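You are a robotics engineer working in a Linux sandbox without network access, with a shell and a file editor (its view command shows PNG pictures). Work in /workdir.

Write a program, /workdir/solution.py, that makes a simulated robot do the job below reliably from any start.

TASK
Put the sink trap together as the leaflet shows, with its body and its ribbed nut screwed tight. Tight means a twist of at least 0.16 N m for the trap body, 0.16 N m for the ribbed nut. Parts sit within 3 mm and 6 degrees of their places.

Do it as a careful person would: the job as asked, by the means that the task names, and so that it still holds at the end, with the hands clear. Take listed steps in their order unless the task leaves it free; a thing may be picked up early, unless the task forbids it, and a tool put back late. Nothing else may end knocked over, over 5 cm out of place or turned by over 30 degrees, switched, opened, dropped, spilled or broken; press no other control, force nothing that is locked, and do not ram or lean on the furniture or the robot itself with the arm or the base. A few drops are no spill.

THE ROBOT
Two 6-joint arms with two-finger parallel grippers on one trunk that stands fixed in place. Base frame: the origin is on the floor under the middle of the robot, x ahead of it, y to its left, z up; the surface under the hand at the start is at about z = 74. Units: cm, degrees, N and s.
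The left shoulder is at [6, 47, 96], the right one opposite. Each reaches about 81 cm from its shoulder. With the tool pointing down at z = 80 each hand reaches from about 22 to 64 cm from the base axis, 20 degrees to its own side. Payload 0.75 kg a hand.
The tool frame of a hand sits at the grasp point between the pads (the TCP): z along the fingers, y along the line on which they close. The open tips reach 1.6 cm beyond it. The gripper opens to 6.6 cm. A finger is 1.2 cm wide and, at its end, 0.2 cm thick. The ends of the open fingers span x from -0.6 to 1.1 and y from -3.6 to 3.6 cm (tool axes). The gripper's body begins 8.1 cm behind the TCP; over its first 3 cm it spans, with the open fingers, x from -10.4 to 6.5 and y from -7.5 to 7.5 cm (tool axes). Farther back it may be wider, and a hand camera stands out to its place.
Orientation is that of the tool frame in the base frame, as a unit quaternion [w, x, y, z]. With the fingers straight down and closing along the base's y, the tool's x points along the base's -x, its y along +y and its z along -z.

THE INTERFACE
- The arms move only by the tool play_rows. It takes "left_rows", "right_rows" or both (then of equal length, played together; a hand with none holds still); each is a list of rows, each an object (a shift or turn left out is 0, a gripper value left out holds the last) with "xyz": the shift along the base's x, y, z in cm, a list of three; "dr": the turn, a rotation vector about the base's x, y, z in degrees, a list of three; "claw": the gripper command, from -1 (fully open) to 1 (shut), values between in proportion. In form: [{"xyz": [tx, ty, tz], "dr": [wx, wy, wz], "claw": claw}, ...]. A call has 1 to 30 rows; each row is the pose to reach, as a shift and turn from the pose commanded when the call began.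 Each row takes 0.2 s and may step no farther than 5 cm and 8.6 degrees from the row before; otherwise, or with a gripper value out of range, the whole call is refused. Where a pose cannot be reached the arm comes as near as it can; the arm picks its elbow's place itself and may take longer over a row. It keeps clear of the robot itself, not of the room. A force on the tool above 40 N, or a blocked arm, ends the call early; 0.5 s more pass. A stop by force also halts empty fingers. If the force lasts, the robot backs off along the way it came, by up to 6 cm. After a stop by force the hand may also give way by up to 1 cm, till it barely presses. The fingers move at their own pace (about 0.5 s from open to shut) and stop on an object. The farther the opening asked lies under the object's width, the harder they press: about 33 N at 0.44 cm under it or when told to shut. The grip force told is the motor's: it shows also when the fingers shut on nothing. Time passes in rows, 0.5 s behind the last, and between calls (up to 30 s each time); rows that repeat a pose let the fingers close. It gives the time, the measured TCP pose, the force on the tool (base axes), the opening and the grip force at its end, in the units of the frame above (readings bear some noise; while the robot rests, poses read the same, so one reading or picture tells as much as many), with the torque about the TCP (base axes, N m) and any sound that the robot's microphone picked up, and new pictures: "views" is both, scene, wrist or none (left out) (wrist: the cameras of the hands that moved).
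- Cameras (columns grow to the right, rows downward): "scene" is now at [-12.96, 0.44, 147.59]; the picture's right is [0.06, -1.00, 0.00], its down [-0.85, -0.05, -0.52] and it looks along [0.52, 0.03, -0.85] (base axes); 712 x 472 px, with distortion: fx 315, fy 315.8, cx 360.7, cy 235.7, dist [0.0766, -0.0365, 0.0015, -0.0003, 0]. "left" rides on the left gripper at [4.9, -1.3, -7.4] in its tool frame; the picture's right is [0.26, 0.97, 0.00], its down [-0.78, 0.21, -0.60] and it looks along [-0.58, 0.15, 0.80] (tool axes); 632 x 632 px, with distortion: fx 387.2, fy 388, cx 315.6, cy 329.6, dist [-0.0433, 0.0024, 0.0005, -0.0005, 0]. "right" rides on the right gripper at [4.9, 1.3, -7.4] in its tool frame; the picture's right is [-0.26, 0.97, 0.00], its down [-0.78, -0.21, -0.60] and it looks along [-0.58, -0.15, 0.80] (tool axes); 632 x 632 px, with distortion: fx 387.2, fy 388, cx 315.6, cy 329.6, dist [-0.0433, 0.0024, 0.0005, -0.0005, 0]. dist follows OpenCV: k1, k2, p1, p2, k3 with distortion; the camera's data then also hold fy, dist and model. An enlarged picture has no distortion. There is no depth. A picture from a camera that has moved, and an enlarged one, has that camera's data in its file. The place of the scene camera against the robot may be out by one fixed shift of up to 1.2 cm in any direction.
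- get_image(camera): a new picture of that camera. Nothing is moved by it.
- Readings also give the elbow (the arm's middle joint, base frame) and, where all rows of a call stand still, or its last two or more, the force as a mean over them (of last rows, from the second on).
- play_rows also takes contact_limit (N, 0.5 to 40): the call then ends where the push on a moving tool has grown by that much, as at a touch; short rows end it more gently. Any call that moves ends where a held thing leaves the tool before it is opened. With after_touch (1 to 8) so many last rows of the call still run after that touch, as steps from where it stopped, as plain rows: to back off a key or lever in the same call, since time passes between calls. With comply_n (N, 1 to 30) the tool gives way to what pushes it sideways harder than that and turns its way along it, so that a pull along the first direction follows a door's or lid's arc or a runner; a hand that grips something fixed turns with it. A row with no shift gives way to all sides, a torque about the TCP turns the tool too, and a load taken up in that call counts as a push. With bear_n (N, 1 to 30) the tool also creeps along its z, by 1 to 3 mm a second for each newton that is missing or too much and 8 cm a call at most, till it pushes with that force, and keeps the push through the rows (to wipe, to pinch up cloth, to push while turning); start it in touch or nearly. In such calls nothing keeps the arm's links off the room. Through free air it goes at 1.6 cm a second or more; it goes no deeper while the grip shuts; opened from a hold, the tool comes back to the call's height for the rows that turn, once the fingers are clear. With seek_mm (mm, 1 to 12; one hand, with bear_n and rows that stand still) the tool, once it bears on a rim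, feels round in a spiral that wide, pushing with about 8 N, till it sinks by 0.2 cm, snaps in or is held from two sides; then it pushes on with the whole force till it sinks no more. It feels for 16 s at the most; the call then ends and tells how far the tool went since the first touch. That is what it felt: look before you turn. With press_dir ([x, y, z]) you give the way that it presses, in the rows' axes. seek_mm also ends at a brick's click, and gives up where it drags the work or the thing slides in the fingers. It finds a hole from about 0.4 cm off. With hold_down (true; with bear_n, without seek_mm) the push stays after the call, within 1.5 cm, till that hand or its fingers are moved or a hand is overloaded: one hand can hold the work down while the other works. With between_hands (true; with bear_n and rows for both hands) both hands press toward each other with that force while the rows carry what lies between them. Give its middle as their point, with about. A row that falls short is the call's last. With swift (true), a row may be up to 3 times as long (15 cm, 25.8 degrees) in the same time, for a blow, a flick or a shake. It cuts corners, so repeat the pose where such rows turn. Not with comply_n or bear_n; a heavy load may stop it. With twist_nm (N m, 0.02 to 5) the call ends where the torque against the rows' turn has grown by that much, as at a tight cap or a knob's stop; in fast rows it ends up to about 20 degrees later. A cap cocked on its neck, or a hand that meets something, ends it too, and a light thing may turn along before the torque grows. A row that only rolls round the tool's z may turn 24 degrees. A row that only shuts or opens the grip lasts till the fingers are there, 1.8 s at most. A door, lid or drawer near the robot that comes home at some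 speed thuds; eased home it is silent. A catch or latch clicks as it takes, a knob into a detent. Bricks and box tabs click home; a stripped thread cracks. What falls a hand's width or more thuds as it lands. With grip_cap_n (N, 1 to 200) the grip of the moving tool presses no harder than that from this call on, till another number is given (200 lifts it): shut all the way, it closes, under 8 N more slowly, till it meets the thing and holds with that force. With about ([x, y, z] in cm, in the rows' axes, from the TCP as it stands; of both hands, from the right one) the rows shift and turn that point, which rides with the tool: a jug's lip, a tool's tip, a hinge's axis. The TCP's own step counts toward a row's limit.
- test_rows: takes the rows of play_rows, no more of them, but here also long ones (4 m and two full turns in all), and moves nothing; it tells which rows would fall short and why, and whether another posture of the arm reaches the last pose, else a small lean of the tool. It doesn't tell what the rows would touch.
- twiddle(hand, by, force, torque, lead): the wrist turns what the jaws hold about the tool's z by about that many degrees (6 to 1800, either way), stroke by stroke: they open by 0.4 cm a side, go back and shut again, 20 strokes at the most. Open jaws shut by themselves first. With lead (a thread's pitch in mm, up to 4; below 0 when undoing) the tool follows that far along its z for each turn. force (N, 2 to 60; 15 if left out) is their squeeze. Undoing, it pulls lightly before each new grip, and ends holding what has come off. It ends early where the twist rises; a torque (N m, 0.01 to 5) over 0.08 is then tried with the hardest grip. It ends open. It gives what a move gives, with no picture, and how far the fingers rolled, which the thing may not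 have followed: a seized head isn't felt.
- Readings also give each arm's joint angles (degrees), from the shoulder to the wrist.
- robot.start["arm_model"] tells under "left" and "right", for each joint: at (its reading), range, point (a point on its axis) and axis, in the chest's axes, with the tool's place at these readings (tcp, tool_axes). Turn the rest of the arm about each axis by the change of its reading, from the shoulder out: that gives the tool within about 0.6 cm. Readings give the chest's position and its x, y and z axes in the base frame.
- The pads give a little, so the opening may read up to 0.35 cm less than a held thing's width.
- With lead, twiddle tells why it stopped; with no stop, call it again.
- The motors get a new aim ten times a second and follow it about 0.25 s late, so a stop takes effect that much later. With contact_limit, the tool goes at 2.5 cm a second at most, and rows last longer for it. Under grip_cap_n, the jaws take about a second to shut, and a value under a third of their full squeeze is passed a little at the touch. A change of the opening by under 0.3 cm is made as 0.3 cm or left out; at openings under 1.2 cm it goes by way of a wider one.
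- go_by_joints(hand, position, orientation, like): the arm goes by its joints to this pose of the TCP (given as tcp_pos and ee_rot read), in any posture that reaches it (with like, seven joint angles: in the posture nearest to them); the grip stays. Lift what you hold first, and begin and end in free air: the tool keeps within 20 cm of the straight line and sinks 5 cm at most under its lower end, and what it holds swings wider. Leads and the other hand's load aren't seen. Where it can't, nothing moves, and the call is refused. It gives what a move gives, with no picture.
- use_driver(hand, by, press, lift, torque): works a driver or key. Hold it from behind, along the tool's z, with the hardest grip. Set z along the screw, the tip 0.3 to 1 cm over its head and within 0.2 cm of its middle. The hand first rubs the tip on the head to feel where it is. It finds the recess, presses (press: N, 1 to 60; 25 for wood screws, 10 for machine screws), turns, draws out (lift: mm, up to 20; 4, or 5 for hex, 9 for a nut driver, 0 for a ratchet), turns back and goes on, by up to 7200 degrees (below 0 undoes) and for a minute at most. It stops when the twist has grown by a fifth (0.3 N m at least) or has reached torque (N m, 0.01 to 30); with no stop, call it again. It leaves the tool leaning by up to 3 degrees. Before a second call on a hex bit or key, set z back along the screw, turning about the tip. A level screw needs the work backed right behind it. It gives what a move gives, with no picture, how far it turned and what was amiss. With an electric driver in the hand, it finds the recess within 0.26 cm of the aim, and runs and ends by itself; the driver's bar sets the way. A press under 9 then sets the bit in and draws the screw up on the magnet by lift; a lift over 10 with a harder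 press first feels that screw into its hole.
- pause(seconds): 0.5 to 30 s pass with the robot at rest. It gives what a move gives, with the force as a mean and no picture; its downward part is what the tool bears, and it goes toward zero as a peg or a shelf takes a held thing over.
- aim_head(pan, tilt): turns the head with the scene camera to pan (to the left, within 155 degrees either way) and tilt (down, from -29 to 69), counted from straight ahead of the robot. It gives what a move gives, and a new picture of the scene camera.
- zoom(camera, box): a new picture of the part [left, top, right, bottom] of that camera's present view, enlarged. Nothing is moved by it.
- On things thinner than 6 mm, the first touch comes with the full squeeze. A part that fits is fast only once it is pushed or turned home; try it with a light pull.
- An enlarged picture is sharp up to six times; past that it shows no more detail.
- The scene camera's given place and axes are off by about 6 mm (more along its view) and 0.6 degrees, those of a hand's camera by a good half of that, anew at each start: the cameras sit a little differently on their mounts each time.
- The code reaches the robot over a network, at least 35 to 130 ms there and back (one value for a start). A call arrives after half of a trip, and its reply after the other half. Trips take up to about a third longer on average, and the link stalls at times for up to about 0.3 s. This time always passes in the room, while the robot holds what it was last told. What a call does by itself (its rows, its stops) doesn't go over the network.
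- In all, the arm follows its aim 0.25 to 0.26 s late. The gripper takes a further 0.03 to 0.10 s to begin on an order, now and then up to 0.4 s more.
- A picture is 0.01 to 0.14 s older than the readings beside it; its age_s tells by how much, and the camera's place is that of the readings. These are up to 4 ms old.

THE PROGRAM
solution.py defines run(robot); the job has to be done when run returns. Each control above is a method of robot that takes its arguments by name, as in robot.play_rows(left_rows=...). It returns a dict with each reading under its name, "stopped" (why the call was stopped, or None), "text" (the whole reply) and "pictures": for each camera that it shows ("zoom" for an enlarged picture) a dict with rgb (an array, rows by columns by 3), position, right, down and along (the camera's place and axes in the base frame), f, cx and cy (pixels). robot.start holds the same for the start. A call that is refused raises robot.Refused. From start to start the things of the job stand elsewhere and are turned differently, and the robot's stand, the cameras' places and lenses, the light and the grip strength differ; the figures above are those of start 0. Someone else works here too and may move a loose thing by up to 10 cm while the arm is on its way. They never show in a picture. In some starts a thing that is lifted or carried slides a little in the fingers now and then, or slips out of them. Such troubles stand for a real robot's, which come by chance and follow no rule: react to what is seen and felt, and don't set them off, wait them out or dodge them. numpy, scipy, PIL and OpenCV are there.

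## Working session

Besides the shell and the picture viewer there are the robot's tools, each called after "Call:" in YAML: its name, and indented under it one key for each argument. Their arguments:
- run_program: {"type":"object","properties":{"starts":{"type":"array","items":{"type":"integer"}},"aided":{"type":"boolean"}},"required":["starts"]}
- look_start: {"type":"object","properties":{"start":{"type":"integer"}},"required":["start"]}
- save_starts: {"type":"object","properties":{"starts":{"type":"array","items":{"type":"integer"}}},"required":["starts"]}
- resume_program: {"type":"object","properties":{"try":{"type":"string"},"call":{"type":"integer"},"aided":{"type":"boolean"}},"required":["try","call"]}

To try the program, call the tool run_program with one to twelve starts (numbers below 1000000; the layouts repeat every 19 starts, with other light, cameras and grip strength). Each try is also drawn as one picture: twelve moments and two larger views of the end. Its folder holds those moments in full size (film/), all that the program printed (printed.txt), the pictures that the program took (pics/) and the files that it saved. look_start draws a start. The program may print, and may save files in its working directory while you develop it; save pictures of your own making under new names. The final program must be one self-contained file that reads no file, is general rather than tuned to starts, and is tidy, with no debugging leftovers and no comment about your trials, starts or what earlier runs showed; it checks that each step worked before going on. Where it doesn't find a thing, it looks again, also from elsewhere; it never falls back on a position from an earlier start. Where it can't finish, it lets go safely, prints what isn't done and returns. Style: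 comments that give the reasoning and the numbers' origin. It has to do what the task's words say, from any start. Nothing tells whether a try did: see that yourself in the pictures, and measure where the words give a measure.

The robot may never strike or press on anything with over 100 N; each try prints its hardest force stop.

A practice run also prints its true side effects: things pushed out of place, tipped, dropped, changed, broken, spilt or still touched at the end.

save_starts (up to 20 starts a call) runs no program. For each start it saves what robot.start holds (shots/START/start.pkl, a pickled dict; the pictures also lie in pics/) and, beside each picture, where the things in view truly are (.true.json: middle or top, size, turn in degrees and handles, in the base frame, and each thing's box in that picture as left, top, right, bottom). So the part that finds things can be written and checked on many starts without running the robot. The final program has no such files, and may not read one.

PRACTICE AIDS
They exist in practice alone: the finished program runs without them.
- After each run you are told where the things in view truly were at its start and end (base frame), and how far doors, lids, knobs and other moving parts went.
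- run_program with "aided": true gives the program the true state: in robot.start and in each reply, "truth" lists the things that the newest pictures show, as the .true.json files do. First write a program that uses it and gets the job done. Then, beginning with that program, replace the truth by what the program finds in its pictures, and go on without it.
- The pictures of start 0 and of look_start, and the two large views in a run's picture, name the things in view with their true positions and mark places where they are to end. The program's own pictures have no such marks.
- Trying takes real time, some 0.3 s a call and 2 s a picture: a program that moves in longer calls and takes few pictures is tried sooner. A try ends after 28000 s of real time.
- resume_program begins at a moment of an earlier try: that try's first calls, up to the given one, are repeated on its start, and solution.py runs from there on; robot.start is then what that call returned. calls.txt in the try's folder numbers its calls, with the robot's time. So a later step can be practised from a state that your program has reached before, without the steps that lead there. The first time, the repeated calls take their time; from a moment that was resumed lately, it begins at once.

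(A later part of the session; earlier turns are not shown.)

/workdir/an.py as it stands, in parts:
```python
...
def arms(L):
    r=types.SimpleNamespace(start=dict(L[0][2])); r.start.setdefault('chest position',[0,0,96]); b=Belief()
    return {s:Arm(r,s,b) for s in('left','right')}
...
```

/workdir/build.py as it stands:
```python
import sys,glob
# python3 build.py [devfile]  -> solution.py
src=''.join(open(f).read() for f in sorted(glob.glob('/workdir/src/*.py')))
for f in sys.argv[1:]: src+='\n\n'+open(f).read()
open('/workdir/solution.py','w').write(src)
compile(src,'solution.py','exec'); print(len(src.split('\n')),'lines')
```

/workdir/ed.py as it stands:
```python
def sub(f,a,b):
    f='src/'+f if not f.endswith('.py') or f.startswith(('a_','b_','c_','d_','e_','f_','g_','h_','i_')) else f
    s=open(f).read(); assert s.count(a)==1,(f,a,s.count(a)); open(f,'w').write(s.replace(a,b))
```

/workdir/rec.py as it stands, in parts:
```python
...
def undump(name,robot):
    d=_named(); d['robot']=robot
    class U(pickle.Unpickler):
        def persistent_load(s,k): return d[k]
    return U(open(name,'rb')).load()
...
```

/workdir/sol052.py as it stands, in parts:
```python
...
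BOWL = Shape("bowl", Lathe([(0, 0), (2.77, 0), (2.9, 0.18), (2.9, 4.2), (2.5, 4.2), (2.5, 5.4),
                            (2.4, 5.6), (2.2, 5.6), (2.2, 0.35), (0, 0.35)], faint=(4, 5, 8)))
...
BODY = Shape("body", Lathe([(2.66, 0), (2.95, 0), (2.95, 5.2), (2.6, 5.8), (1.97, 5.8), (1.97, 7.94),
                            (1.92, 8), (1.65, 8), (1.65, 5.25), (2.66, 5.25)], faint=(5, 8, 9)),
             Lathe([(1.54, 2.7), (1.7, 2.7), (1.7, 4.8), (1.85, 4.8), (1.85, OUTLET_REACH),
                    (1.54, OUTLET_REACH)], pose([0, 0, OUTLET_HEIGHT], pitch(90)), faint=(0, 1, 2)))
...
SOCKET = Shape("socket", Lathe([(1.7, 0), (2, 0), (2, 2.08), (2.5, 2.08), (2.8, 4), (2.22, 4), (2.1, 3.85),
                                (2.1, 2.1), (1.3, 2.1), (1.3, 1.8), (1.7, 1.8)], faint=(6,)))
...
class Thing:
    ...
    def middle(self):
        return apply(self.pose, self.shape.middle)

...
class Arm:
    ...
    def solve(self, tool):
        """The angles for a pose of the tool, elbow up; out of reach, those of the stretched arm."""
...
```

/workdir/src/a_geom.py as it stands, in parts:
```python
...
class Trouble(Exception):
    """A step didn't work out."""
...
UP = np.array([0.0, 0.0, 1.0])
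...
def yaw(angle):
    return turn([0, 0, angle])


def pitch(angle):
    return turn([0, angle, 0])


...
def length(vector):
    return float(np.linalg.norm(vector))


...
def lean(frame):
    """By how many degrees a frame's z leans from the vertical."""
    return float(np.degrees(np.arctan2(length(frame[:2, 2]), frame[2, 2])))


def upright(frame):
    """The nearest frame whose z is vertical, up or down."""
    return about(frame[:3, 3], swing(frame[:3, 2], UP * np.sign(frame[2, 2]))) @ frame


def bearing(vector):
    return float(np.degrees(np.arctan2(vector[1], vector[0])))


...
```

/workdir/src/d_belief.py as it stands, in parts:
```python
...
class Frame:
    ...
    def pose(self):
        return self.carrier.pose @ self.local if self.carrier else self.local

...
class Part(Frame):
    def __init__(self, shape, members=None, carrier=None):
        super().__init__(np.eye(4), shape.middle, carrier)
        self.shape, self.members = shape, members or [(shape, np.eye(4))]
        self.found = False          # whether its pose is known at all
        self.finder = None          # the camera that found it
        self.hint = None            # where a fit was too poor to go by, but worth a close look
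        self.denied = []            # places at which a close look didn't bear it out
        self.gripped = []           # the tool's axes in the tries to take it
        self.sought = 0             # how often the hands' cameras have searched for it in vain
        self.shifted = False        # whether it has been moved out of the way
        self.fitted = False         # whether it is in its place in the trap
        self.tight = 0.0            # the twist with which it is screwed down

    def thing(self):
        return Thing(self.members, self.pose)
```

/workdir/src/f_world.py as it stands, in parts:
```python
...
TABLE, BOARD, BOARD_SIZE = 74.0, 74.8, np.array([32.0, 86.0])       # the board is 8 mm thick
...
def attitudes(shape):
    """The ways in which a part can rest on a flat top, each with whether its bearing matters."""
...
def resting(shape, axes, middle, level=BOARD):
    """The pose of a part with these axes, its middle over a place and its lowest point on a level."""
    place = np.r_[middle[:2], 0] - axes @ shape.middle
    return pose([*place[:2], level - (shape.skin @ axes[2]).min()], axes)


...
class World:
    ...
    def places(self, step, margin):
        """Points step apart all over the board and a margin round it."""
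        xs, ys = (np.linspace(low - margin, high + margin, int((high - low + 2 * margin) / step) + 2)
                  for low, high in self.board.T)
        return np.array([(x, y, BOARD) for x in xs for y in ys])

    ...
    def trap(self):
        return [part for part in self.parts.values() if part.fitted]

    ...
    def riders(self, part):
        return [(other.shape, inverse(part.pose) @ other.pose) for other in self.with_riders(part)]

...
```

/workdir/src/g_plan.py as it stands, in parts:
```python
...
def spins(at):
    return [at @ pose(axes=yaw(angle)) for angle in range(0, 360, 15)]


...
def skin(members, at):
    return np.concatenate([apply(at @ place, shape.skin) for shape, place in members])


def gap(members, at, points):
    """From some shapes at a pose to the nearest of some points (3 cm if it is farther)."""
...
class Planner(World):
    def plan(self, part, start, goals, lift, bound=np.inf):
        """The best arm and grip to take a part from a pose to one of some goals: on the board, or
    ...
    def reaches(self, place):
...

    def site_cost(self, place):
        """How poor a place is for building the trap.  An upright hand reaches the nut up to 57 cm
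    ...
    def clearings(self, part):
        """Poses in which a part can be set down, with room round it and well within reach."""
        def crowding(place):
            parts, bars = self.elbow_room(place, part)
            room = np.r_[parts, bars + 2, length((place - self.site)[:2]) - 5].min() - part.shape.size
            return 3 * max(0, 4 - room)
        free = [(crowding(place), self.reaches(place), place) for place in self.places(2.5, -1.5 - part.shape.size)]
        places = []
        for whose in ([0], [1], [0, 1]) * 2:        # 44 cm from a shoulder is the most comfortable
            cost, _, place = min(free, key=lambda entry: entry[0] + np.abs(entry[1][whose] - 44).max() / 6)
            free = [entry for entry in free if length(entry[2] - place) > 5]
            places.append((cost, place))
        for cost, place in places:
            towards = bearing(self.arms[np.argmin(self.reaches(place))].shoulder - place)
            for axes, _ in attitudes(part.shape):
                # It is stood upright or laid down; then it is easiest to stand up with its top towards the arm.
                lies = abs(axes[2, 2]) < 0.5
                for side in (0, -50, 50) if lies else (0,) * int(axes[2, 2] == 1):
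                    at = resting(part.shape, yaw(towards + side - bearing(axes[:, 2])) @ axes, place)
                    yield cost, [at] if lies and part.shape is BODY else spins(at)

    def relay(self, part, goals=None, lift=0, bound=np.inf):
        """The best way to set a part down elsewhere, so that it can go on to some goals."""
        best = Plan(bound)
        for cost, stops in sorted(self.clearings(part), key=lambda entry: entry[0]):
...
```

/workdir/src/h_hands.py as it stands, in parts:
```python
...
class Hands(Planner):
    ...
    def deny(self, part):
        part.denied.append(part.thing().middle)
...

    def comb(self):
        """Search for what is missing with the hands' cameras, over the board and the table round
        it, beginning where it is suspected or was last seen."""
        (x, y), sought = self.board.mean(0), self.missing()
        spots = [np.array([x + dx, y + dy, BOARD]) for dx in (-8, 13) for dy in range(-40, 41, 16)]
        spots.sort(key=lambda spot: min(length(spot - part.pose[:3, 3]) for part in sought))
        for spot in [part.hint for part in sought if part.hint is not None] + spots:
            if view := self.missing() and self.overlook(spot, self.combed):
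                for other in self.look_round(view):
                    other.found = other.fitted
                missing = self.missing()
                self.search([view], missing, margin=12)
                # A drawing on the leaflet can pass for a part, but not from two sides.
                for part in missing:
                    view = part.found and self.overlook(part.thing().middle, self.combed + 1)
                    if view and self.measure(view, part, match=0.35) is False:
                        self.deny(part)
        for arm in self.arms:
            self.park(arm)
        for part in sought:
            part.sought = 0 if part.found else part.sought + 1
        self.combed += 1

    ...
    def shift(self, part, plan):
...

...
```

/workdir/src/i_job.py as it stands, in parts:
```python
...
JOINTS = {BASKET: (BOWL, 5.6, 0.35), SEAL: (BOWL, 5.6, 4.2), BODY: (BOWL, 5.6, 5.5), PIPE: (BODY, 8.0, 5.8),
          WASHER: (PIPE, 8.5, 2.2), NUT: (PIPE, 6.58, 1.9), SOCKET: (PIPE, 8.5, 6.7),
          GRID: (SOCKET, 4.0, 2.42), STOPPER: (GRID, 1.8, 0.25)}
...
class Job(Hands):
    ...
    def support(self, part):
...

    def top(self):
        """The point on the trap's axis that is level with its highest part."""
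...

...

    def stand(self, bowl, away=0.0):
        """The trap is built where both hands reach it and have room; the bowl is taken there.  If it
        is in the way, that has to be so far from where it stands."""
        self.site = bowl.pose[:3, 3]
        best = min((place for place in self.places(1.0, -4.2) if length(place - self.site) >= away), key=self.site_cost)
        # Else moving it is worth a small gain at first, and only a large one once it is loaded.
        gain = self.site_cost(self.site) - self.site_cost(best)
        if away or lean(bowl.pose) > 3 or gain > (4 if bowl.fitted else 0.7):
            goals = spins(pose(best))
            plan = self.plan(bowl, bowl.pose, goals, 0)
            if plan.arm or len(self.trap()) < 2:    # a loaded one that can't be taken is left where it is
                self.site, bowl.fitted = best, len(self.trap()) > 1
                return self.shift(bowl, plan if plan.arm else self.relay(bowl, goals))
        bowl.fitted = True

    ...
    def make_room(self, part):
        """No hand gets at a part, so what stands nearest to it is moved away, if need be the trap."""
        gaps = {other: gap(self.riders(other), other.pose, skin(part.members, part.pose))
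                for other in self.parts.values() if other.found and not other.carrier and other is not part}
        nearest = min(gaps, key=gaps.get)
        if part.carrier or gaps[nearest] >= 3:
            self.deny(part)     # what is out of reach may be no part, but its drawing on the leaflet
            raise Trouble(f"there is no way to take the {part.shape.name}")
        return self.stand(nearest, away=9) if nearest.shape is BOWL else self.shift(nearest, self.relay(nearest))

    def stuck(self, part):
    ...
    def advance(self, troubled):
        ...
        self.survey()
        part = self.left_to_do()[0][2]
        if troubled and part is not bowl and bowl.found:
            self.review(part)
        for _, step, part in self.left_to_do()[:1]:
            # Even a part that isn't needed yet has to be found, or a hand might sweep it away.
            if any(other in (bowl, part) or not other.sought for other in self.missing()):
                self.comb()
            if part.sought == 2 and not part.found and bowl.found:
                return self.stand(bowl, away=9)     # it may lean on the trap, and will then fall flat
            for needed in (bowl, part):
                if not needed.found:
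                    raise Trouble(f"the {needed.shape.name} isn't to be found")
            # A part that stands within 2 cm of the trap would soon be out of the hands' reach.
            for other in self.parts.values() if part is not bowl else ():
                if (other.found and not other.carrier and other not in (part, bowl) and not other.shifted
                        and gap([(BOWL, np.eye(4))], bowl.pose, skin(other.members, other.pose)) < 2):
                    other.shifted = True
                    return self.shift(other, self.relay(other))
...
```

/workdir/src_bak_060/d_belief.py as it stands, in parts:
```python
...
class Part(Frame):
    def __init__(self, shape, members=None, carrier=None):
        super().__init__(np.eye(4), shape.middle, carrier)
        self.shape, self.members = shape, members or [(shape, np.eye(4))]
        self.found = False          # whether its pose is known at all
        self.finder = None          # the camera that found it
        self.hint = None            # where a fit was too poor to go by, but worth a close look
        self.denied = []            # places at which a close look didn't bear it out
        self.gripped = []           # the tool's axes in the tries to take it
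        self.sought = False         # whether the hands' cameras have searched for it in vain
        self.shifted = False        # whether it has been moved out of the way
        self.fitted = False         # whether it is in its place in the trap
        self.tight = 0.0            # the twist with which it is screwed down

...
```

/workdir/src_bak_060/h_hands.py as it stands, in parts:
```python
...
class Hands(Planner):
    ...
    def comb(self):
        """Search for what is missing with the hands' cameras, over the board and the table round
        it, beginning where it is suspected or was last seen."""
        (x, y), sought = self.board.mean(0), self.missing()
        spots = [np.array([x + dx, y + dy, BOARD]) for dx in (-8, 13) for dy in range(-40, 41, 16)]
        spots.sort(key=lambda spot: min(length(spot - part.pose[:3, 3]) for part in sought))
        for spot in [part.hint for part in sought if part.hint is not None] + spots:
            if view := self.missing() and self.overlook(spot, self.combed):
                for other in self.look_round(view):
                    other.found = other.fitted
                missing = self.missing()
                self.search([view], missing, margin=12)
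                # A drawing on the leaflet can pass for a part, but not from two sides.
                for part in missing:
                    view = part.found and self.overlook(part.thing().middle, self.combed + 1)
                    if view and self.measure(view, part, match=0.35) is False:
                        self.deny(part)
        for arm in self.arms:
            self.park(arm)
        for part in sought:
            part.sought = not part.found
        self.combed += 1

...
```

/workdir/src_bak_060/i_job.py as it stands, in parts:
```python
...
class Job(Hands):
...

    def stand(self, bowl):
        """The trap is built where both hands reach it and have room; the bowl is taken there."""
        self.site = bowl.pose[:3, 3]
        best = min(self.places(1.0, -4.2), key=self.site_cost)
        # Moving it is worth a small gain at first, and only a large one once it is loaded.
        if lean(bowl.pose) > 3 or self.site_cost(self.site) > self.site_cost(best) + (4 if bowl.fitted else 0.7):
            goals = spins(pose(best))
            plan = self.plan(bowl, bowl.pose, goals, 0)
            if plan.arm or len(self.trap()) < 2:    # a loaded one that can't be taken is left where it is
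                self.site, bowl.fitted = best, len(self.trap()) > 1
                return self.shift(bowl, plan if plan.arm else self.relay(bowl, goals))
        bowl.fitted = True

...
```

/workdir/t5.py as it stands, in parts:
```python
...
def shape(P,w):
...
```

```bash
cd /workdir && python3 - <<'E'
from ed import sub
sub('src/i_job.py','''    def stand(self, bowl, away=0.0):
        """The trap is built where both hands reach it and have room; the bowl is taken there.  If it
        is in the way, that has to be so far from where it stands."""
        self.site = bowl.pose[:3, 3]
        best = min((place for place in self.places(1.0, -4.2) if length(place - self.site) >= away), key=self.site_cost)
        # Else moving it is worth a small gain at first, and only a large one once it is loaded.
        gain = self.site_cost(self.site) - self.site_cost(best)
        if away or lean(bowl.pose) > 3 or gain > (4 if bowl.fitted else 0.7):
''','''    def stand(self, bowl):
        """The trap is built where both hands reach it and have room; the bowl is taken there."""
        self.site = bowl.pose[:3, 3]
        best = min(self.places(1.0, -4.2), key=self.site_cost)
        # Moving it is worth a small gain at first, and only a large one once it is loaded.  With the
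        # body on, it is too tall and top-heavy to be carried by the bowl.
        gain = self.site_cost(self.site) - self.site_cost(best)
        if not self.parts[BODY].fitted and (lean(bowl.pose) > 3 or gain > (4 if bowl.fitted else 0.7)):
''')
sub('src/i_job.py','''        """No hand gets at a part, so what stands nearest to it is moved away, if need be the trap."""
        gaps = {other: gap(self.riders(other), other.pose, skin(part.members, part.pose))
                for other in self.parts.values() if other.found and not other.carrier and other is not part}
        nearest = min(gaps, key=gaps.get)
        if part.carrier or gaps[nearest] >= 3:
            self.deny(part)     # what is out of reach may be no part, but its drawing on the leaflet
            raise Trouble(f"there is no way to take the {part.shape.name}")
        return self.stand(nearest, away=9) if nearest.shape is BOWL else self.shift(nearest, self.relay(nearest))
''','''        """No hand gets at a part, so the loose one that stands nearest to it is moved away."""
        gaps = {other: gap(other.members, other.pose, skin(part.members, part.pose))
                for other in self.parts.values() if other.found and not other.fitted and other is not part}
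        if min(gaps.values(), default=3) < 3:
            nearest = min(gaps, key=gaps.get)
            return self.shift(nearest, self.relay(nearest))
        if part.thing().middle[0] > self.board[1, 0]:       # behind the board, it may be a drawing on the leaflet
            self.deny(part)
        raise Trouble(f"there is no way to take the {part.shape.name}")
''')
sub('src/i_job.py','''            if part.sought == 2 and not part.found and bowl.found:
                return self.stand(bowl, away=9)     # it may lean on the trap, and will then fall flat
''','')
sub('src/h_hands.py','part.sought = 0 if part.found else part.sought + 1','part.sought = not part.found')
sub('src/d_belief.py',"self.sought = 0             # how often the hands' cameras have searched for it in vain","self.sought = False         # whether the hands' cameras have searched for it in vain")
E
diff src_bak_060/i_job.py src/i_job.py; grep -c "== stand the bowl" runs/04[6-9]*/out.txt runs/05[05]*/out.txt | grep -v ":[12]$" | head -20
cat > t42.py <<'E'
from t20 import *
class R: pass
d='runs/069_start202'
fs=sorted(glob.glob(d+'/state_*.pkl'),key=lambda f:float(os.path.basename(f).split('_')[1]))
W,T,n=undump(fs[0],R()); part=W.parts[SOCKET]; shape=SOCKET
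for a in W.arms: a.read=a.solve(a.parking)-a.offset.value; a.width=6.6
part.found=True; part.local=resting(shape,pitch(180),np.array([44.5,5.3,BOARD]))
support,(_,entry,rest)=W.support(part),JOINTS[shape]
goals=spins(upright(support.pose)@pose((rest)*UP)); lift=W.top()[2]+2-goals[0][2,3]
for place in ([45,-25,BOARD],[42,12,BOARD],[50,38,BOARD],[30,30,BOARD]):
  place=np.array(place); towards = bearing(W.arms[np.argmin(W.reaches(place))].shoulder - place); out=[]
  for side in range(-150,181,30):
    axes=attitudes(shape)[-1][0]; stops=spins(resting(shape,yaw(towards+side-bearing(axes[:,2]))@axes,place))
    a=W.plan(part,part.pose,stops,0); b=W.plan(part,stops[0],goals,lift)
    out.append('%d:%.0f+%.0f'%(side,a.cost,b.cost))
  print(place,*out)
E
OMP_NUM_THREADS=1 python3 t42.py
```

```text
66,67c66,69
<         # Moving it is worth a small gain at first, and only a large one once it is loaded.
<         if lean(bowl.pose) > 3 or self.site_cost(self.site) > self.site_cost(best) + (4 if bowl.fitted else 0.7):
---
>         # Moving it is worth a small gain at first, and only a large one once it is loaded.  With the
>         # body on, it is too tall and top-heavy to be carried by the bowl.
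>         gain = self.site_cost(self.site) - self.site_cost(best)
>         if not self.parts[BODY].fitted and (lean(bowl.pose) > 3 or gain > (4 if bowl.fitted else 0.7)):
95a98,99
>             if part.shape is WASHER:
>                 self.leave_rim(arm, support)
105,111c109,117
<         """No hand gets at a part, so what stands nearest to it is moved away, if need be the trap."""
<         gaps = {other: gap(self.riders(other), other.pose, skin(part.members, part.pose))
<                 for other in self.parts.values() if other.found and not other.carrier and other is not part}
<         nearest = min(gaps, key=gaps.get)
<         if part.carrier or gaps[nearest] >= 3:
<             raise Trouble(f"there is no way to take the {part.shape.name}")
<         return self.stand(nearest) if nearest.shape is BOWL else self.shift(nearest, self.relay(nearest))
---
>         """No hand gets at a part, so the loose one that stands nearest to it is moved away."""
>         gaps = {other: gap(other.members, other.pose, skin(part.members, part.pose))
>                 for other in self.parts.values() if other.found and not other.fitted and other is not part}
>         if min(gaps.values(), default=3) < 3:
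>             nearest = min(gaps, key=gaps.get)
>             return self.shift(nearest, self.relay(nearest))
>         if part.thing().middle[0] > self.board[1, 0]:       # behind the board, it may be a drawing on the leaflet
>             self.deny(part)
>         raise Trouble(f"there is no way to take the {part.shape.name}")
203a210,221
> 
>     def leave_rim(self, arm, pipe):
>         """A fingertip that has borne on the rim can catch there and lift the loose pipe.  So the hand
>         looks once it has risen by half the pipe's depth; if need be it goes back and tilts itself free."""
>         start, tips = arm.pose, apply(arm.pose, PINCH)
>         hinge = unit(np.cross(UP, tips - apply(pipe.pose, PIPE.height * UP)))
>         for tilt in (12, 15, 18):
>             self.withdraw(arm, 1.1)
>             if self.sight_support([self.picture(arm.camera, corners(skin(pipe.members, pipe.pose), 1))], pipe):
>                 return
>             for way in (0, 1, -1, 0):
>                 self.move(arm, arm.straight(arm.pose, about(tips, way * tilt * hinge) @ start))
runs/046_start2/out.txt:3
runs/046_start3/out.txt:3
runs/046_start4/out.txt:3
runs/046_start5/out.txt:4
runs/046_start7/out.txt:3
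runs/046_start8/out.txt:3
runs/047_start10/out.txt:3
runs/047_start11/out.txt:3
runs/047_start12/out.txt:3
runs/047_start14/out.txt:3
runs/047_start15/out.txt:3
runs/047_start16/out.txt:3
runs/047_start18/out.txt:3
runs/047_start19/out.txt:3
runs/047_start23/out.txt:3
runs/047_start26/out.txt:3
runs/047_start27/out.txt:3
runs/047_start9/out.txt:3
runs/048_start23/out.txt:3
runs/048_start24/out.txt:4
[ 45.  -25.   74.8] -150:22+3 -120:16+2 -90:14+3 -60:inf+4 -30:inf+4 0:inf+4 30:inf+4 60:inf+3 90:14+3 120:inf+2 150:inf+3 180:inf+3
[42.  12.  74.8] -150:inf+4 -120:16+3 -90:inf+3 -60:20+3 -30:inf+4 0:inf+5 30:inf+4 60:inf+4 90:17+5 120:16+2 150:21+4 180:inf+4
[50.  38.  74.8] -150:20+4 -120:17+2 -90:15+3 -60:inf+3 -30:inf+4 0:inf+5 30:inf+4 60:inf+3 90:15+3 120:17+2 150:inf+3 180:inf+5
[30.  30.  74.8] -150:inf+2 -120:inf+2 -90:inf+3 -60:14+4 -30:13+5 0:inf+6 30:inf+5 60:17+5 90:18+4 120:inf+2 150:inf+2 180:inf+1
```

```bash
cd /workdir && python3 - <<'E'
from ed import sub
sub('src/g_plan.py','''        for cost, place in places:
            towards = bearing(self.arms[np.argmin(self.reaches(place))].shoulder - place)
            for axes, _ in attitudes(part.shape):
                # It is stood upright or laid down; then it is easiest to stand up with its top towards the arm.
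                lies = abs(axes[2, 2]) < 0.5
                for side in (0, -50, 50) if lies else (0,) * int(axes[2, 2] == 1):
''','''        # It is stood upright or laid down; then it is easiest to stand up with its top towards the arm.
        # One that is upside down can only be laid across the arm.
        sides = (0, -50, 50) if lean(part.pose) < 135 else (-110, -80, 80, 110)
        for cost, place in places:
            towards = bearing(self.arms[np.argmin(self.reaches(place))].shoulder - place)
            for axes, _ in attitudes(part.shape):
                lies = abs(axes[2, 2]) < 0.5
                for side in sides if lies else (0,) * int(axes[2, 2] == 1):
''')
import glob
for f in sorted(glob.glob('runs/04[6-9]*/out.txt')+glob.glob('runs/05[05]*/out.txt')):
    L=[l[3:].split('  t')[0] for l in open(f) if l.startswith('== ')]
    k=[i for i,l in enumerate(L) if l.startswith('fit')]
    late=[(L[i-1],l) for i,l in enumerate(L) if k and i>k[0] and l.startswith('stand')]
    if late: print(f,late)
E
OMP_NUM_THREADS=1 timeout 550 python3 t40.py | grep -v grid; python3 build.py rec.py
```

```text
runs/048_start24/out.txt [('screw the nut tight', 'stand the bowl')]
runs/048_start27/out.txt [('screw the nut tight', 'stand the bowl')]
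runs/048_start29/out.txt [('screw the nut tight', 'stand the bowl')]
runs/048_start31/out.txt [('screw the nut tight', 'stand the bowl')]
runs/049_start49/out.txt [('screw the nut tight', 'stand the bowl')]
runs/049_start58/out.txt [('screw the nut tight', 'stand the bowl')]
runs/049_start76/out.txt [('screw the nut tight', 'stand the bowl')]
runs/055_start201/out.txt [('fit the seal (again)', 'stand the bowl (again)')]
runs/055_start202/out.txt [('screw the nut tight', 'stand the bowl')]
t12 bowl     at [39. -3.] plan inf relay 16.3 left slant 145 goal lean 90 q [ -39.   37.  113.   67.   62. -146.] 7s
t68 bowl     at [38. 24.] plan inf relay 16.1 left slant 145 goal lean 90 q [ -58.   34.  122.   42.   72. -161.] 5s
t87 bowl     at [28.  3.] plan inf relay 14.5 right slant 145 goal lean 90 q [  -4.   51.   85.   55.   82. -104.] 8s
t50 bowl     at [ 45. -22.] plan inf relay 16.5 right slant 145 goal lean 90 q [   0.   36.  119.   58.   67. -136.] 5s
t83 bowl     at [49.  3.] plan inf relay 21.0 left slant -135 goal lean 90 q [-56.  56.  65.  40.  84.  51.] 8s
t26 bowl     at [45. 20.] plan inf relay 18.4 left slant 145 goal lean 90 q [-32.  55.  74. -69.  60. 137.] 5s
t78 nut      at [ 36. -37.] plan inf relay 12.8 right slant 145 goal lean 90 q [   5.   46.   94.   59.   72. -121.] 5s
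t91 nut      at [ 50. -38.] plan inf relay 14.3 right slant 145 goal lean 90 q [ -16.   46.   96.   59.   71. -122.] 4s
t64 nut      at [33. 25.] plan inf relay 12.4 left slant 145 goal lean 90 q [  4.  46.  96. -59.  71. 122.] 4s
t85 nut      at [ 40. -33.] plan inf relay 12.4 right slant 145 goal lean 90 q [  -3.   46.   95.   59.   72. -121.] 4s
t30 nut      at [ 31. -33.] plan inf relay 13.0 right slant 145 goal lean 90 q [  -3.   45.   96.   59.   71. -122.] 4s
t80 nut      at [38. 21.] plan inf relay 12.7 left slant 145 goal lean 90 q [ -46.   52.   80.   46.   85. -140.] 4s
t80 socket   at [42. 26.] plan inf relay 16.0 left slant 145 goal lean 79 q [-15.  57.  77. -52.  93. 142.] 6s
t12 socket   at [54. 29.] plan inf relay 17.2 left slant 145 goal lean 79 q [ -29.   58.   76.   52.   93. -141.] 4s
t68 socket   at [46. -0.] plan inf relay 17.1 left slant 145 goal lean 79 q [ -57.   58.   76.   52.   93. -141.] 6s
t87 socket   at [42. 11.] plan inf relay 17.0 left slant 145 goal lean 79 q [ -57.   58.   76.   52.   93. -141.] 6s
t50 socket   at [41. 24.] plan inf relay 16.3 left slant 145 goal lean 79 q [ -29.   58.   76.   52.   93. -141.] 6s
t83 socket   at [30. 10.] plan inf relay 16.9 left slant 145 goal lean 79 q [ -43.   57.   76.   52.   93. -141.] 8s
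2348 lines
```

Call:
resume_program:
  try: "055_start202"
  call: 692
  aided: true

```text
start 202: the program ran to its end; ended at 1682 s after 119 calls; force stops 0; side effects: none; picture: runs/070_start202/film.png
truly, at the start (base frame, cm): dirt basket middle [57.5, 32.8, 78.2], turned 48.0 degrees; trap seal middle [34.5, 16.5, 75.8], turned -90.0 degrees; inlet pipe middle [54.4, 11.7, 79.0], turned 135.0 degrees; pipe washer middle [34.5, -13.5, 75.9], turned -90.0 degrees; waste socket middle [48.8, -8.8, 76.8], turned 100.0 degrees; waste grid middle [43.2, -40.6, 75.7], turned -14.0 degrees; waste stopper middle [35.7, -20.7, 76.4], turned 91.0 degrees; trap body middle [45.4, 23.2, 77.4], turned 86.0 degrees; ribbed nut middle [48.0, -31.0, 75.9], turned 5.0 degrees; trap bowl middle [47.0, 1.5, 77.6], turned -90.0 degrees; prep board middle [43.0, 1.5, 74.8], turned -90.0 degrees
truly, at the end (base frame, cm): trap seal middle [29.5, -2.4, 79.2], turned 63.0 degrees; inlet pipe middle [29.5, -2.4, 89.4], turned -2.0 degrees; waste socket middle [44.6, 5.0, 76.8], turned 166.0 degrees; waste grid middle [43.2, -40.6, 75.7], turned -14.0 degrees; waste stopper middle [35.7, -20.7, 76.4], turned 91.0 degrees; trap body middle [29.9, -1.0, 83.4], turned 71.0 degrees; ribbed nut middle [29.5, -2.4, 87.3], turned 149.0 degrees
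To fit the socket: there is no way to take the socket.
To fit the socket: there is no way to take the socket.
To fit the socket: there is no way to take the socket.
To fit the socket: there is no way to take the socket.
To fit the socket: there is no way to take the socket.
To fit the socket: there is no way to take the socket.
To fit the socket: there is no way to take the socket.
To fit the socket: there is no way to take the socket.
left: ['fit the socket'] twists [0.35, 0.38] calls 811 t 1681.7 real 235
```

```bash
cd /workdir && cat > t42.py <<'E'
from t20 import *
class R: pass
d='runs/070_start202'
fs=sorted(glob.glob(d+'/state_*.pkl'),key=lambda f:float(os.path.basename(f).split('_')[1]))
W,T,n=undump(fs[1],R()); part=W.parts[SOCKET]; shape=SOCKET
print(part.found,part.carrier,part.pose,lean(part.pose),[a.width for a in W.arms],[a.pose[:3,3] for a in W.arms],len(part.gripped))
support,(_,entry,rest)=W.support(part),JOINTS[shape]
goals=spins(upright(support.pose)@pose((rest)*UP)); lift=W.top()[2]+2-goals[0][2,3]
for cost,stops in list(W.clearings(part))[:10]:
    if lean(stops[0])<5: continue
    a=W.plan(part,part.pose,stops,0); b=W.plan(part,stops[0],goals,lift)
    print(shape.name,'lean %.0f bear %.0f'%(lean(stops[0]),bearing(stops[0][:3,2])),stops[0][:3,3],'first %.1f second %.1f'%(a.cost,b.cost), a.arm and '%.1f'%W.plan(part,a.goal,goals,lift).cost)
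print(W.relay(part,goals,lift).cost)
E
OMP_NUM_THREADS=1 python3 t42.py
```

```text
True None [[-1.   -0.    0.   44.51]
 [-0.    1.   -0.    5.33]
 [-0.   -0.   -1.   78.8 ]
 [ 0.    0.    0.    1.  ]] 179.99138624769787 [5.38, 6.6] [array([ 29.99,  38.01, 107.11]), array([ 29.93, -38.03, 107.23])] 2
socket lean 79 bear 61 [48.68 38.32 76.86] first inf second 2.3 None
socket lean 79 bear 91 [49.67 38.08 76.86] first inf second 2.8 None
socket lean 79 bear -109 [50.27 41.9  76.86] first inf second 2.8 None
socket lean 79 bear -79 [49.26 41.97 76.86] first inf second 2.3 None
socket lean 79 bear 98 [ 45.01 -28.17  76.86] first inf second 2.3 None
socket lean 79 bear 128 [ 45.94 -27.77  76.86] first inf second 3.1 None
socket lean 79 bear -72 [ 44.11 -24.36  76.86] first inf second 2.9 None
socket lean 79 bear -42 [ 43.26 -24.91  76.86] first inf second 2.1 None
inf
```

```bash
cd /workdir && grep -h "TROUBLE" runs/04[6-9]*/out.txt runs/050*/out.txt | sed -E 's/TROUBLE [0-9]+ //' | cut -c1-70 | sort | uniq -c | sort -rn | head -30; ls -d runs/04[6-9]* runs/050* | wc -l; grep -l "slipped" runs/04[6-9]*/out.txt runs/050*/out.txt; cat runs/05[23]*/printed.txt | grep -v "^The trap" | head -20
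```

```text
     19   the seal isn't in its place
     12   the body isn't where it was
     11   the body isn't to be found
     11   the basket isn't to be found
     10   there is no way to move the seal
      8   the hand met something at the washer
      6   there is no way to move the basket
      4   there is no way to move the washer
      3   the basket isn't where it was
      2   the washer isn't in its place
      2   the right arm was stopped (stopped in row 3 (right hand): the held t
      2   the nut isn't where it was
      2   the body isn't in its place
      1   there is no way to move the pipe
      1   the washer isn't seen in the fingers
      1   the socket isn't where it was
      1   the socket isn't in its place
      1   the right arm was stopped (stopped in row 5 (right hand): the held t
      1   the pipe isn't where it was
      1   the left arm was stopped (stopped in row 8 (left hand): the held thi
      1   the left arm was stopped (stopped in row 14 (left hand): the held th
      1   the grid isn't where it was
      1   the fingers didn't get the body
      1   the body isn't seen over the bowl
54
To fit the basket: the basket isn't where it was.
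To fit the washer: a pose is out of reach.
To fit the seal: the seal isn't in its place.
To fit the grid: the right arm was stopped (stopped in row 15 (right hand): the held thing left the tool; the commanded pose is now the measured one).
To fit the basket: the basket isn't where it was.
To fit the body: the body isn't in its place.
To fit the nut: the nut isn't where it was.
To fit the grid: the right arm was stopped (stopped in row 16 (right hand): the held thing left the tool; the commanded pose is now the measured one).
To fit the grid: the stopper isn't in its place.
To fit the stopper: the stopper isn't in its place.
To fit the stopper: the stopper isn't in its place.
To fit the stopper: the stopper isn't in its place.
To fit the stopper: the stopper isn't in its place.
To fit the stopper: the stopper isn't in its place.
To fit the stopper: the stopper isn't in its place.
To fit the stopper: the stopper isn't in its place.
To fit the stopper: the stopper isn't in its place.
Not done: fit the stopper.
To fit the basket: the basket isn't where it was.
To fit the nut: the nut isn't where it was.
```

```bash
cd /workdir && grep -h -A14 "pick grid" runs/050*/out.txt | grep -E "pick grid|held|m .* grid" | cut -c1-150 | head -70
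```

```text
  pick grid right cost 0.7 slant 25 q [ 16.  39.  94. -12.  71. 158.] -> [62. 15. 90.  1. 50. -3.] [30.21 -1.73 94.57] grid[43.2, -40.6] t0 z74.8
     m 595 right grid + 0.79/38 [ 0.05  0.01 -0.02] rot 0.4 lean 0.6 [ 43.46 -40.4   74.67]
     m 597 right grid + 0.77/37 [ 0.05 -0.02 -0.01] rot 0.4 lean 0.5 [ 43.51 -40.42  74.66]
     m 604 right grid + 0.71/35 [-0.   -0.    0.01] rot 0.7 lean 0.6 [ 43.65 -40.32  76.59]
  held 604 5.76 lean 0.6 grid[43.3, -40.5] t1 z76.7
     m 609 right grid - 0.64/35 [0. 0. 0.] rot 0.0 lean 0.3 [30.23 -1.79 97.85]
     m 609 left grid + 0.53/23 [-0.07  0.16  0.16] rot 0.6 lean 0.5 [30.16 -1.62 98.01]
   aim 609 [0.15 0.07 5.85] lean 0.2 grid[30.4, -2.0] t4 z97.3 sock[30.5, -2.2] t0 z91.9
     m 616 right grid + 0.61/35 [-0.01  0.01 -0.07] rot 2.3 lean 2.5 [30.17 -1.79 96.33]
     m 616 left grid + 0.62/21 [-0.07 -0.01  0.03] rot 0.4 lean 2.3 [30.1  -1.8  96.36]
  pick grid right cost 0.7 slant 25 q [  21.   49.   73.   12.   81. -155.] -> [ 66.   7. 102.   1.  46.  -3.] [24.78 -4.49 94.41] grid[46.1, -27.4] t
     m 637 right grid + 0.81/38 [-0.06  0.02  0.  ] rot 0.3 lean 0.1 [ 46.12 -27.45  74.79]
     m 639 right grid + 0.81/36 [ 0.01 -0.01 -0.  ] rot 0.1 lean 0.1 [ 46.13 -27.45  74.79]
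     m 647 right grid + 0.69/35 [-0.02  0.01 -0.01] rot 0.4 lean 0.8 [ 46.26 -27.44  76.79]
  held 647 5.76 lean 0.8 grid[46.3, -27.4] t0 z76.7
     m 652 right grid + 0.65/36 [ 0.  0. -0.] rot 0.1 lean 0.0 [24.74 -4.55 97.78]
     m 652 left grid + 0.69/19 [-0.04 -0.01 -0.04] rot 0.4 lean 0.3 [24.7  -4.57 97.74]
   aim 652 [-0.17  0.31  5.72] lean 0.6 grid[24.7, -4.6] t0 z97.6 sock[25.0, -4.6] t0 z91.9
     m 658 right grid + 0.64/36 [ 0.01  0.02 -0.01] rot 0.1 lean 0.6 [24.98 -4.53 96.3 ]
     m 658 left grid + 0.66/19 [-0.03  0.02 -0.02] rot 0.2 lean 0.5 [24.96 -4.51 96.28]
  pick grid left cost 0.6 slant 25 q [-61.  40.  90.   5.  25.  -8.] -> [-73.  35.  59.   3.  62.  -6.] [ 24.39 -10.72  94.46] grid[34.3, -1.3] t0 z74
     m 614 left grid + 0.76/38 [ 0.02 -0.01 -0.  ] rot 0.2 lean 0.1 [33.65 -1.07 74.8 ]
     m 616 left grid + 0.76/36 [ 0.  0. -0.] rot 0.1 lean 0.0 [33.66 -1.06 74.8 ]
     m 623 left grid + 0.70/35 [ 0.05 -0.05  0.04] rot 0.4 lean 0.7 [33.67 -0.96 76.52]
  held 623 5.84 lean 0.7 grid[34.3, -1.2] t0 z76.5
     m 627 left grid + 0.70/36 [ 0.01 -0.01 -0.02] rot 0.4 lean 0.3 [ 24.43 -10.71  97.81]
     m 627 right grid + 0.81/19 [-0.11 -0.05  0.08] rot 0.2 lean 0.3 [ 24.33 -10.76  97.88]
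   aim 627 [0.03 0.   5.82] lean 0.3 grid[24.9, -11.0] t0 z97.6 sock[24.9, -10.9] t0 z91.9
     m 631 left grid + 0.68/36 [ 0.01 -0.01 -0.01] rot 0.1 lean 0.5 [ 24.34 -10.74  97.11]
     m 631 right grid + 0.75/19 [-0.04 -0.01  0.  ] rot 0.1 lean 0.3 [ 24.31 -10.75  97.11]
  pick grid right cost 0.6 slant 25 q [   4.   39.   94.   12.   71. -159.] -> [62. 17. 88.  1. 50. -2.] [30.31 -1.19 94.53] grid[43.2, -40.6] t0 z74.
     m 593 right grid + 0.76/39 [ 0.05  0.01 -0.02] rot 0.5 lean 0.6 [ 43.45 -40.53  74.71]
     m 595 right grid + 0.76/37 [ 0.01 -0.02 -0.01] rot 0.6 lean 0.6 [ 43.45 -40.55  74.7 ]
     m 603 right grid + 0.70/35 [0.02 0.01 0.03] rot 0.8 lean 1.1 [ 43.67 -40.42  76.59]
  held 603 5.76 lean 1.1 grid[43.4, -40.5] t1 z76.6
     m 608 right grid + 0.66/35 [-0.01 -0.02  0.01] rot 0.2 lean 0.3 [30.23 -1.18 97.83]
     m 608 left grid + 0.61/21 [-0.    0.07  0.1 ] rot 0.3 lean 0.2 [30.23 -1.1  97.93]
   aim 608 [0.11 0.25 5.8 ] lean 0.3 grid[30.4, -1.3] t0 z97.6 sock[30.6, -1.5] t0 z91.9
     m 615 right grid + 0.62/35 [-0.   -0.01  0.01] rot 0.1 lean 0.4 [30.39 -1.29 96.39]
     m 615 left grid + 0.57/19 [-0.05  0.02 -0.  ] rot 0.3 lean 0.2 [30.34 -1.27 96.39]
  pick grid right cost 0.7 slant 25 q [  21.   49.   73.   12.   81. -155.] -> [ 66.   6. 103.  -4.  46.   9.] [25.36 -5.15 94.46] grid[46.1, -27.4] t
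     m 665 right grid + 0.70/39 [-0.04  0.   -0.  ] rot 0.1 lean 0.1 [ 46.07 -27.35  74.79]
     m 667 right grid + 0.66/37 [-0.05  0.02  0.  ] rot 0.3 lean 0.1 [ 46.03 -27.34  74.79]
     m 674 right grid + 0.58/35 [0.01 0.03 0.03] rot 0.6 lean 1.0 [ 46.19 -27.27  76.79]
  held 674 5.77 lean 1.0 grid[46.3, -27.3] t1 z76.7
     m 679 right grid - 0.57/35 [0. 0. 0.] rot 0.0 lean 0.2 [25.35 -5.23 97.78]
     m 679 left grid + 0.62/20 [-0.03  0.07 -0.11] rot 1.7 lean 1.6 [25.35 -5.17 97.67]
   aim 679 [-0.    0.12  5.53] lean 1.7 grid[25.4, -5.2] t5 z97.2 sock[25.6, -5.2] t0 z91.9
     m 686 right grid + 0.58/35 [ 0.03 -0.01  0.06] rot 1.8 lean 1.8 [25.52 -5.2  96.37]
     m 686 left grid + 0.66/25 [-0.03  0.01  0.01] rot 0.8 lean 2.3 [25.5  -5.19 96.38]
  pick grid left cost 0.6 slant 25 q [-58.  41.  89. -12.  26.  21.] -> [-72.  33.  63.   3.  60.  -7.] [25.14 -9.44 94.4 ] grid[34.3, -1.3] t0 z74.8
     m 773 left grid + 0.82/38 [ 0.01 -0.02 -0.  ] rot 0.0 lean 0.1 [33.76 -1.09 74.81]
     m 775 left grid + 0.79/36 [ 0.02 -0.   -0.  ] rot 0.1 lean 0.1 [33.78 -1.09 74.81]
     m 783 left grid + 0.73/36 [0.02 0.02 0.  ] rot 0.5 lean 0.7 [33.7  -0.92 76.56]
  held 783 5.77 lean 0.7 grid[34.3, -1.2] t1 z76.5
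     m 787 left grid + 0.70/36 [ 0.   -0.   -0.01] rot 0.1 lean 0.3 [25.23 -9.29 97.56]
     m 787 right grid + 0.74/19 [-0.05 -0.02  0.02] rot 0.1 lean 0.4 [25.18 -9.31 97.58]
   aim 787 [-0.12  0.07  5.58] lean 0.7 grid[25.7, -9.5] t0 z97.4 sock[25.6, -9.7] t0 z91.9
     m 793 left grid + 0.71/36 [ 0.   -0.   -0.01] rot 0.1 lean 0.3 [25.08 -9.43 96.12]
     m 793 right grid + 0.73/25 [-0.04 -0.01 -0.02] rot 0.1 lean 0.3 [25.04 -9.44 96.1 ]
  pick grid right cost 0.8 slant 25 q [ 11.  34. 103. -12.  19.  19.] -> [61. 11. 97. -4. 47.  9.] [30.27 -4.83 94.24] grid[55.4, -38.7] t0 z74.8
     m 614 right grid + 0.73/39 [-0.05 -0.04  0.01] rot 0.3 lean 0.1 [ 55.91 -38.26  74.8 ]
     m 616 right grid + 0.70/37 [-0.03 -0.02  0.01] rot 0.4 lean 0.1 [ 55.88 -38.29  74.81]
     m 623 right grid + 0.63/35 [ 0.02 -0.01  0.01] rot 0.4 lean 0.4 [ 55.91 -38.33  76.59]
  held 623 5.78 lean 0.4 grid[55.4, -38.7] t0 z76.6
     m 628 right grid - 0.64/33 [0. 0. 0.] rot 0.0 lean 0.1 [30.29 -4.89 97.65]
     m 628 left grid + 0.43/22 [-0.08  0.04  0.03] rot 1.7 lean 1.6 [30.22 -4.82 97.68]
   aim 628 [-0.13 -0.01  5.75] lean 1.8 grid[29.9, -5.6] t4 z97.4 sock[30.1, -5.5] t0 z91.9
     m 635 right grid + 0.63/33 [ 0.04  0.07 -0.03] rot 1.8 lean 1.6 [30.28 -4.69 95.88]
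     m 635 left grid + 0.46/19 [ 0.   -0.06  0.04] rot 0.4 lean 1.3 [30.28 -4.76 95.92]
```

```bash
cd /workdir && for f in $(grep -l "held th" runs/04[6-9]*/out.txt runs/050*/out.txt); do echo $f; grep -B12 "TROUBLE.*held th" $f | grep -E "pick|held [0-9]|TROUBLE|aim" | cut -c1-170; done; for r in runs/052_start103 runs/053_start120; do grep -n "" $r/calls.txt | tail -1; done; grep -h "aim .* grid\[" runs/04[6-9]*/out.txt runs/050*/out.txt | awk '{print}' | sed -E 's/.*grid\[[^]]*\] (t[0-9]+).*/\1/' | sort | uniq -c; for p in sock stop nut\\[ pipe bask; do echo $p; grep -h -E "aim .* lean [0-9.]+ $p" runs/04[6-9]*/out.txt runs/050*/out.txt | sed -E 's/.*lean [0-9.]+ [a-z]+\[[^]]*\] (t[0-9]+).*/\1/' | sort | uniq -c | tr '\n' ' '; done
```

```text
runs/046_start5/out.txt
  pick bowl right cost 2.2 slant 25 q [47. 46. 74. -3. 35.  7.] -> [63. 37. 93. -5. 25.  9.] [31.7   0.98 74.8 ] bowl[47.0, -3.5] t0 z74.8?
  held 53 5.71 lean 0.5 bowl[46.9, -3.6] t0 z76.6
  TROUBLE 55 the right arm was stopped (stopped in row 5 (right hand): the held thing left the tool; the commanded pose is now the measured one)
runs/049_start49/out.txt
  pick washer right cost 0.8 slant 10 q [ 48.  22. 122.   4.  27. -23.] -> [60.  8. 99.  1. 63. -8.] [25.08 -9.75 94.46] wash[29.5, -18.5] t0 z75.6
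  TROUBLE 434 the right arm was stopped (stopped in row 3 (right hand): the held thing left the tool; the commanded pose is now the measured one)
runs/049_start64/out.txt
  pick body left cost 0.6 slant 25 q [ -28.   41.   77.   13.   84. -153.] -> [-67.  25.  94.   4.  37.  -9.] [27.56 -1.27 80.3 ] body[45.2, 30.2] t0 z74.8
  held 292 3.9 lean 0.1 body[45.2, 30.3] t0 z76.6
  TROUBLE 294 the left arm was stopped (stopped in row 14 (left hand): the held thing left the tool; the commanded pose is now the measured one)
runs/050_start68/out.txt
  pick body left cost 7.0 slant -65 q [ -33.   58.   52.   28.   86. -154.] -> [-51.  54.  61. -68.  79. -67.] [25.48 -8.23 80.31] body[55.7, 29.9] t93 z72.7
  held 292 3.87 lean 93.3 body[55.8, 29.8] t93 z74.4
  TROUBLE 294 the left arm was stopped (stopped in row 8 (left hand): the held thing left the tool; the commanded pose is now the measured one)
  pick washer right cost 0.8 slant 10 q [ 47.  23. 121.   5.  28. -27.] -> [61.  9. 99. -2. 63.  8.] [25.21 -8.98 94.45] wash[29.5, -18.5] t0 z75.6
  TROUBLE 519 the right arm was stopped (stopped in row 3 (right hand): the held thing left the tool; the commanded pose is now the measured one)
789:789 1414.2 s play_rows
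1127:1127 2009.8 s play_rows
    114 t0
     16 t1
      2 t3
      3 t4
      1 t5
sock
     45 t0      19 t1       3 t2       4 t3 stop
     50 t0      16 t1       1 t2       1 t4 nut\[
     10 t0      47 t1      12 t2 pipe
     31 t0      40 t1       1 t178       7 t179       1 t180       1 t2 bask
     72 t0      33 t1       1 t2       2 t3 
```

```bash
cd /workdir && python3 build.py && awk 'length>120{print FILENAME": "FNR": "length}' solution.py; python3 - <<'E'
import ast,re,collections
src=open('/workdir/solution.py').read(); t=ast.parse(src)
names=collections.Counter(re.findall(r'[A-Za-z_][A-Za-z_0-9]*',src))
defs=[n.name for n in ast.walk(t) if isinstance(n,(ast.FunctionDef,ast.ClassDef))]
defs+=[n.id for n in ast.walk(t) if isinstance(n,ast.Name) and isinstance(n.ctx,ast.Store)]
defs+=[n.attr for n in ast.walk(t) if isinstance(n,ast.Attribute) and isinstance(n.ctx,ast.Store)]
print({d for d in defs if names[d]<2})
for f in ast.walk(t):
    if isinstance(f,ast.FunctionDef):
        st={n.id for n in ast.walk(f) if isinstance(n,ast.Name) and isinstance(n.ctx,ast.Store)}|{a.arg for a in f.args.args}
        ld={n.id for n in ast.walk(f) if isinstance(n,ast.Name) and isinstance(n.ctx,ast.Load)}
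        if st-ld-{'_','self'}: print(f.name,st-ld-{'_','self'})
E
grep -n -i -E "start [0-9]|trial|earlier run|debug|open\(|truth" solution.py; head -30 solution.py; sed -n 1,95p src/b_shapes.py
```

```text
2227 lines
set()
edges {'eye'}
import collections
import contextlib
import itertools

import cv2
import numpy as np
from scipy.spatial import ConvexHull
from scipy.spatial.transform import Rotation


class Trouble(Exception):
    """A step didn't work out."""


# ------------------------------------------------------------------------------------------
# Geometry.  Lengths are in cm, angles in degrees, poses are 4 x 4 matrices in the base frame.
# ------------------------------------------------------------------------------------------
UP = np.array([0.0, 0.0, 1.0])
DOWN = np.diag([-1.0, 1.0, -1.0])       # the tool's axes with the fingers straight down


def turn(vector):
    """The rotation matrix of a rotation vector in degrees."""
    return cv2.Rodrigues(np.radians(np.array(vector, float)))[0]


def turn_of(matrix):
    """The rotation vector, in degrees, of a rotation matrix."""
    return np.degrees(Rotation.from_matrix(matrix).as_rotvec())



# ------------------------------------------------------------------------------------------
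# The parts.  Each is made of turned solids, given by their section (radius, height).
# ------------------------------------------------------------------------------------------
class Lathe:
    """A solid of revolution about its z; the section runs anticlockwise round the material."""

    def __init__(self, section, frame=None, faint=()):
        self.frame = np.eye(4) if frame is None else frame
        self.start = np.array(section, float)
        self.end = np.roll(self.start, -1, 0)
        along = self.end - self.start
        self.normal = along[:, ::-1] * [1, -1] / np.linalg.norm(along, axis=1)[:, None]
        self.faint = faint          # corners that show no line unless they are the silhouette
        self.radius, (self.low, self.high) = self.start[:, 0].max(), np.sort(self.start[:, 1])[[0, -1]]

    def edges(self, eye, step):
        """Points, tangents and weights of the rims and silhouettes as seen from eye."""
        away, side = np.hypot(eye[0], eye[1]), np.arctan2(eye[1], eye[0])
        points, tangents, weights = [], [], []
        for i, ((r, z), (r2, z2), normal) in enumerate(zip(self.start, self.end, self.normal)):
            if r > 0.05:
                angle = side + np.linspace(0, 2 * np.pi, int(2 * np.pi * r / step) + 8, endpoint=False)
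                facing = [n[0] * (away * np.cos(angle - side) - r) + n[1] * (eye[2] - z) > 0
                          for n in (self.normal[i - 1], normal)]
                sharp = self.normal[i - 1] @ normal < 0.9 and i not in self.faint
                weight = np.where(facing[0] ^ facing[1], 1.0, 0.6 * (facing[0] & sharp))
                angle, weight = angle[weight > 0], weight[weight > 0]
                cos, sin = np.cos(angle), np.sin(angle)
                points.append(np.stack([r * cos, r * sin, np.full(len(cos), z)], 1))
                tangents.append(np.stack([-sin, cos, 0 * cos], 1))
                weights.append(weight)
            if normal[0] > 0.2:
                cos = (r - normal[1] * (eye[2] - z) / normal[0]) / max(away, 1e-6)
                size = np.hypot(r2 - r, z2 - z)
                count = int(round(size / step))
                for angle in (side + np.arccos(cos) * np.array([-1, 1]) if abs(cos) < 1 and count else ()):
                    a, b = (np.array([q * np.cos(angle), q * np.sin(angle), h]) for q, h in ((r, z), (r2, z2)))
                    points.append(a + (np.arange(count)[:, None] + 0.5) / count * (b - a))
                    tangents.append(np.tile((b - a) / size, (count, 1)))
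                    weights.append(np.ones(count))
        return np.concatenate(points), np.concatenate(tangents), np.concatenate(weights)

    def hides(self, eye, points):
        """Which points have this solid between themselves and the eye."""
        ray = eye - points
        ray /= np.linalg.norm(ray, axis=1)[:, None]
        # The solid is taken 0.1 mm thinner, so that it doesn't hide its own silhouette.
        (r0, z0), (r1, z1) = (self.start - 0.01 * self.normal).T, (self.end - 0.01 * self.normal).T
        p2 = (points[:, :2] ** 2).sum(1)[:, None]
        pd = (points[:, :2] * ray[:, :2]).sum(1)[:, None]
        d2 = (ray[:, :2] ** 2).sum(1)[:, None]
        pz, dz = points[:, 2:], ray[:, 2:]
        flat = np.abs(z1 - z0) < 1e-6
        with np.errstate(all="ignore"):
            t = (z0[flat] - pz) / dz
            radius = np.sqrt(p2 + 2 * t * pd + t * t * d2)
            hidden = ((t > 0.04) & ((radius - r0[flat]) * (radius - r1[flat]) < 0)).any(1)
            r0, z0, r1, z1 = r0[~flat], z0[~flat], r1[~flat], z1[~flat]
            slope = (r1 - r0) / (z1 - z0)
            here, grows = r0 + slope * (pz - z0), slope * dz
            a, b, c = d2 - grows ** 2, pd - here * grows, p2 - here ** 2
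            root = np.sqrt(b * b - a * c)
            for t in ((-b - root) / a, (-b + root) / a):
                z = pz + t * dz
                hidden |= ((t > 0.04) & ((z - z0) * (z - z1) < 0)).any(1)
        return hidden

    def distance(self, points):
        """From each point to the cylinder round the solid."""
        return np.maximum(np.hypot(points[:, 0], points[:, 1]) - self.radius,
                          np.maximum(self.low - points[:, 2], points[:, 2] - self.high))

    def skin(self):
        """Points about 1 cm apart on the surface."""
        points = []
        for a, b in zip(self.start, self.end):
            for r, z in np.linspace(a, b, int(length(b - a)) + 1, endpoint=False):
                points += [r * heading(angle) + z * UP for angle in np.arange(0, 360, 360 / int(6 * r + 1))]
        return np.array(points)


class Block:
    """The convex hull of some corners; lines are those of its edges that show as straight ones."""

    def __init__(self, corners, lines=()):
        self.frame = np.eye(4)
        self.corners = np.array(corners, float)
        self.hull = ConvexHull(self.corners)
        self.planes = np.unique(self.hull.equations.round(6), axis=0)
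        self.lines = lines
        self.radius, self.high = 0.0, 0.0

    def edges(self, eye, step):
```

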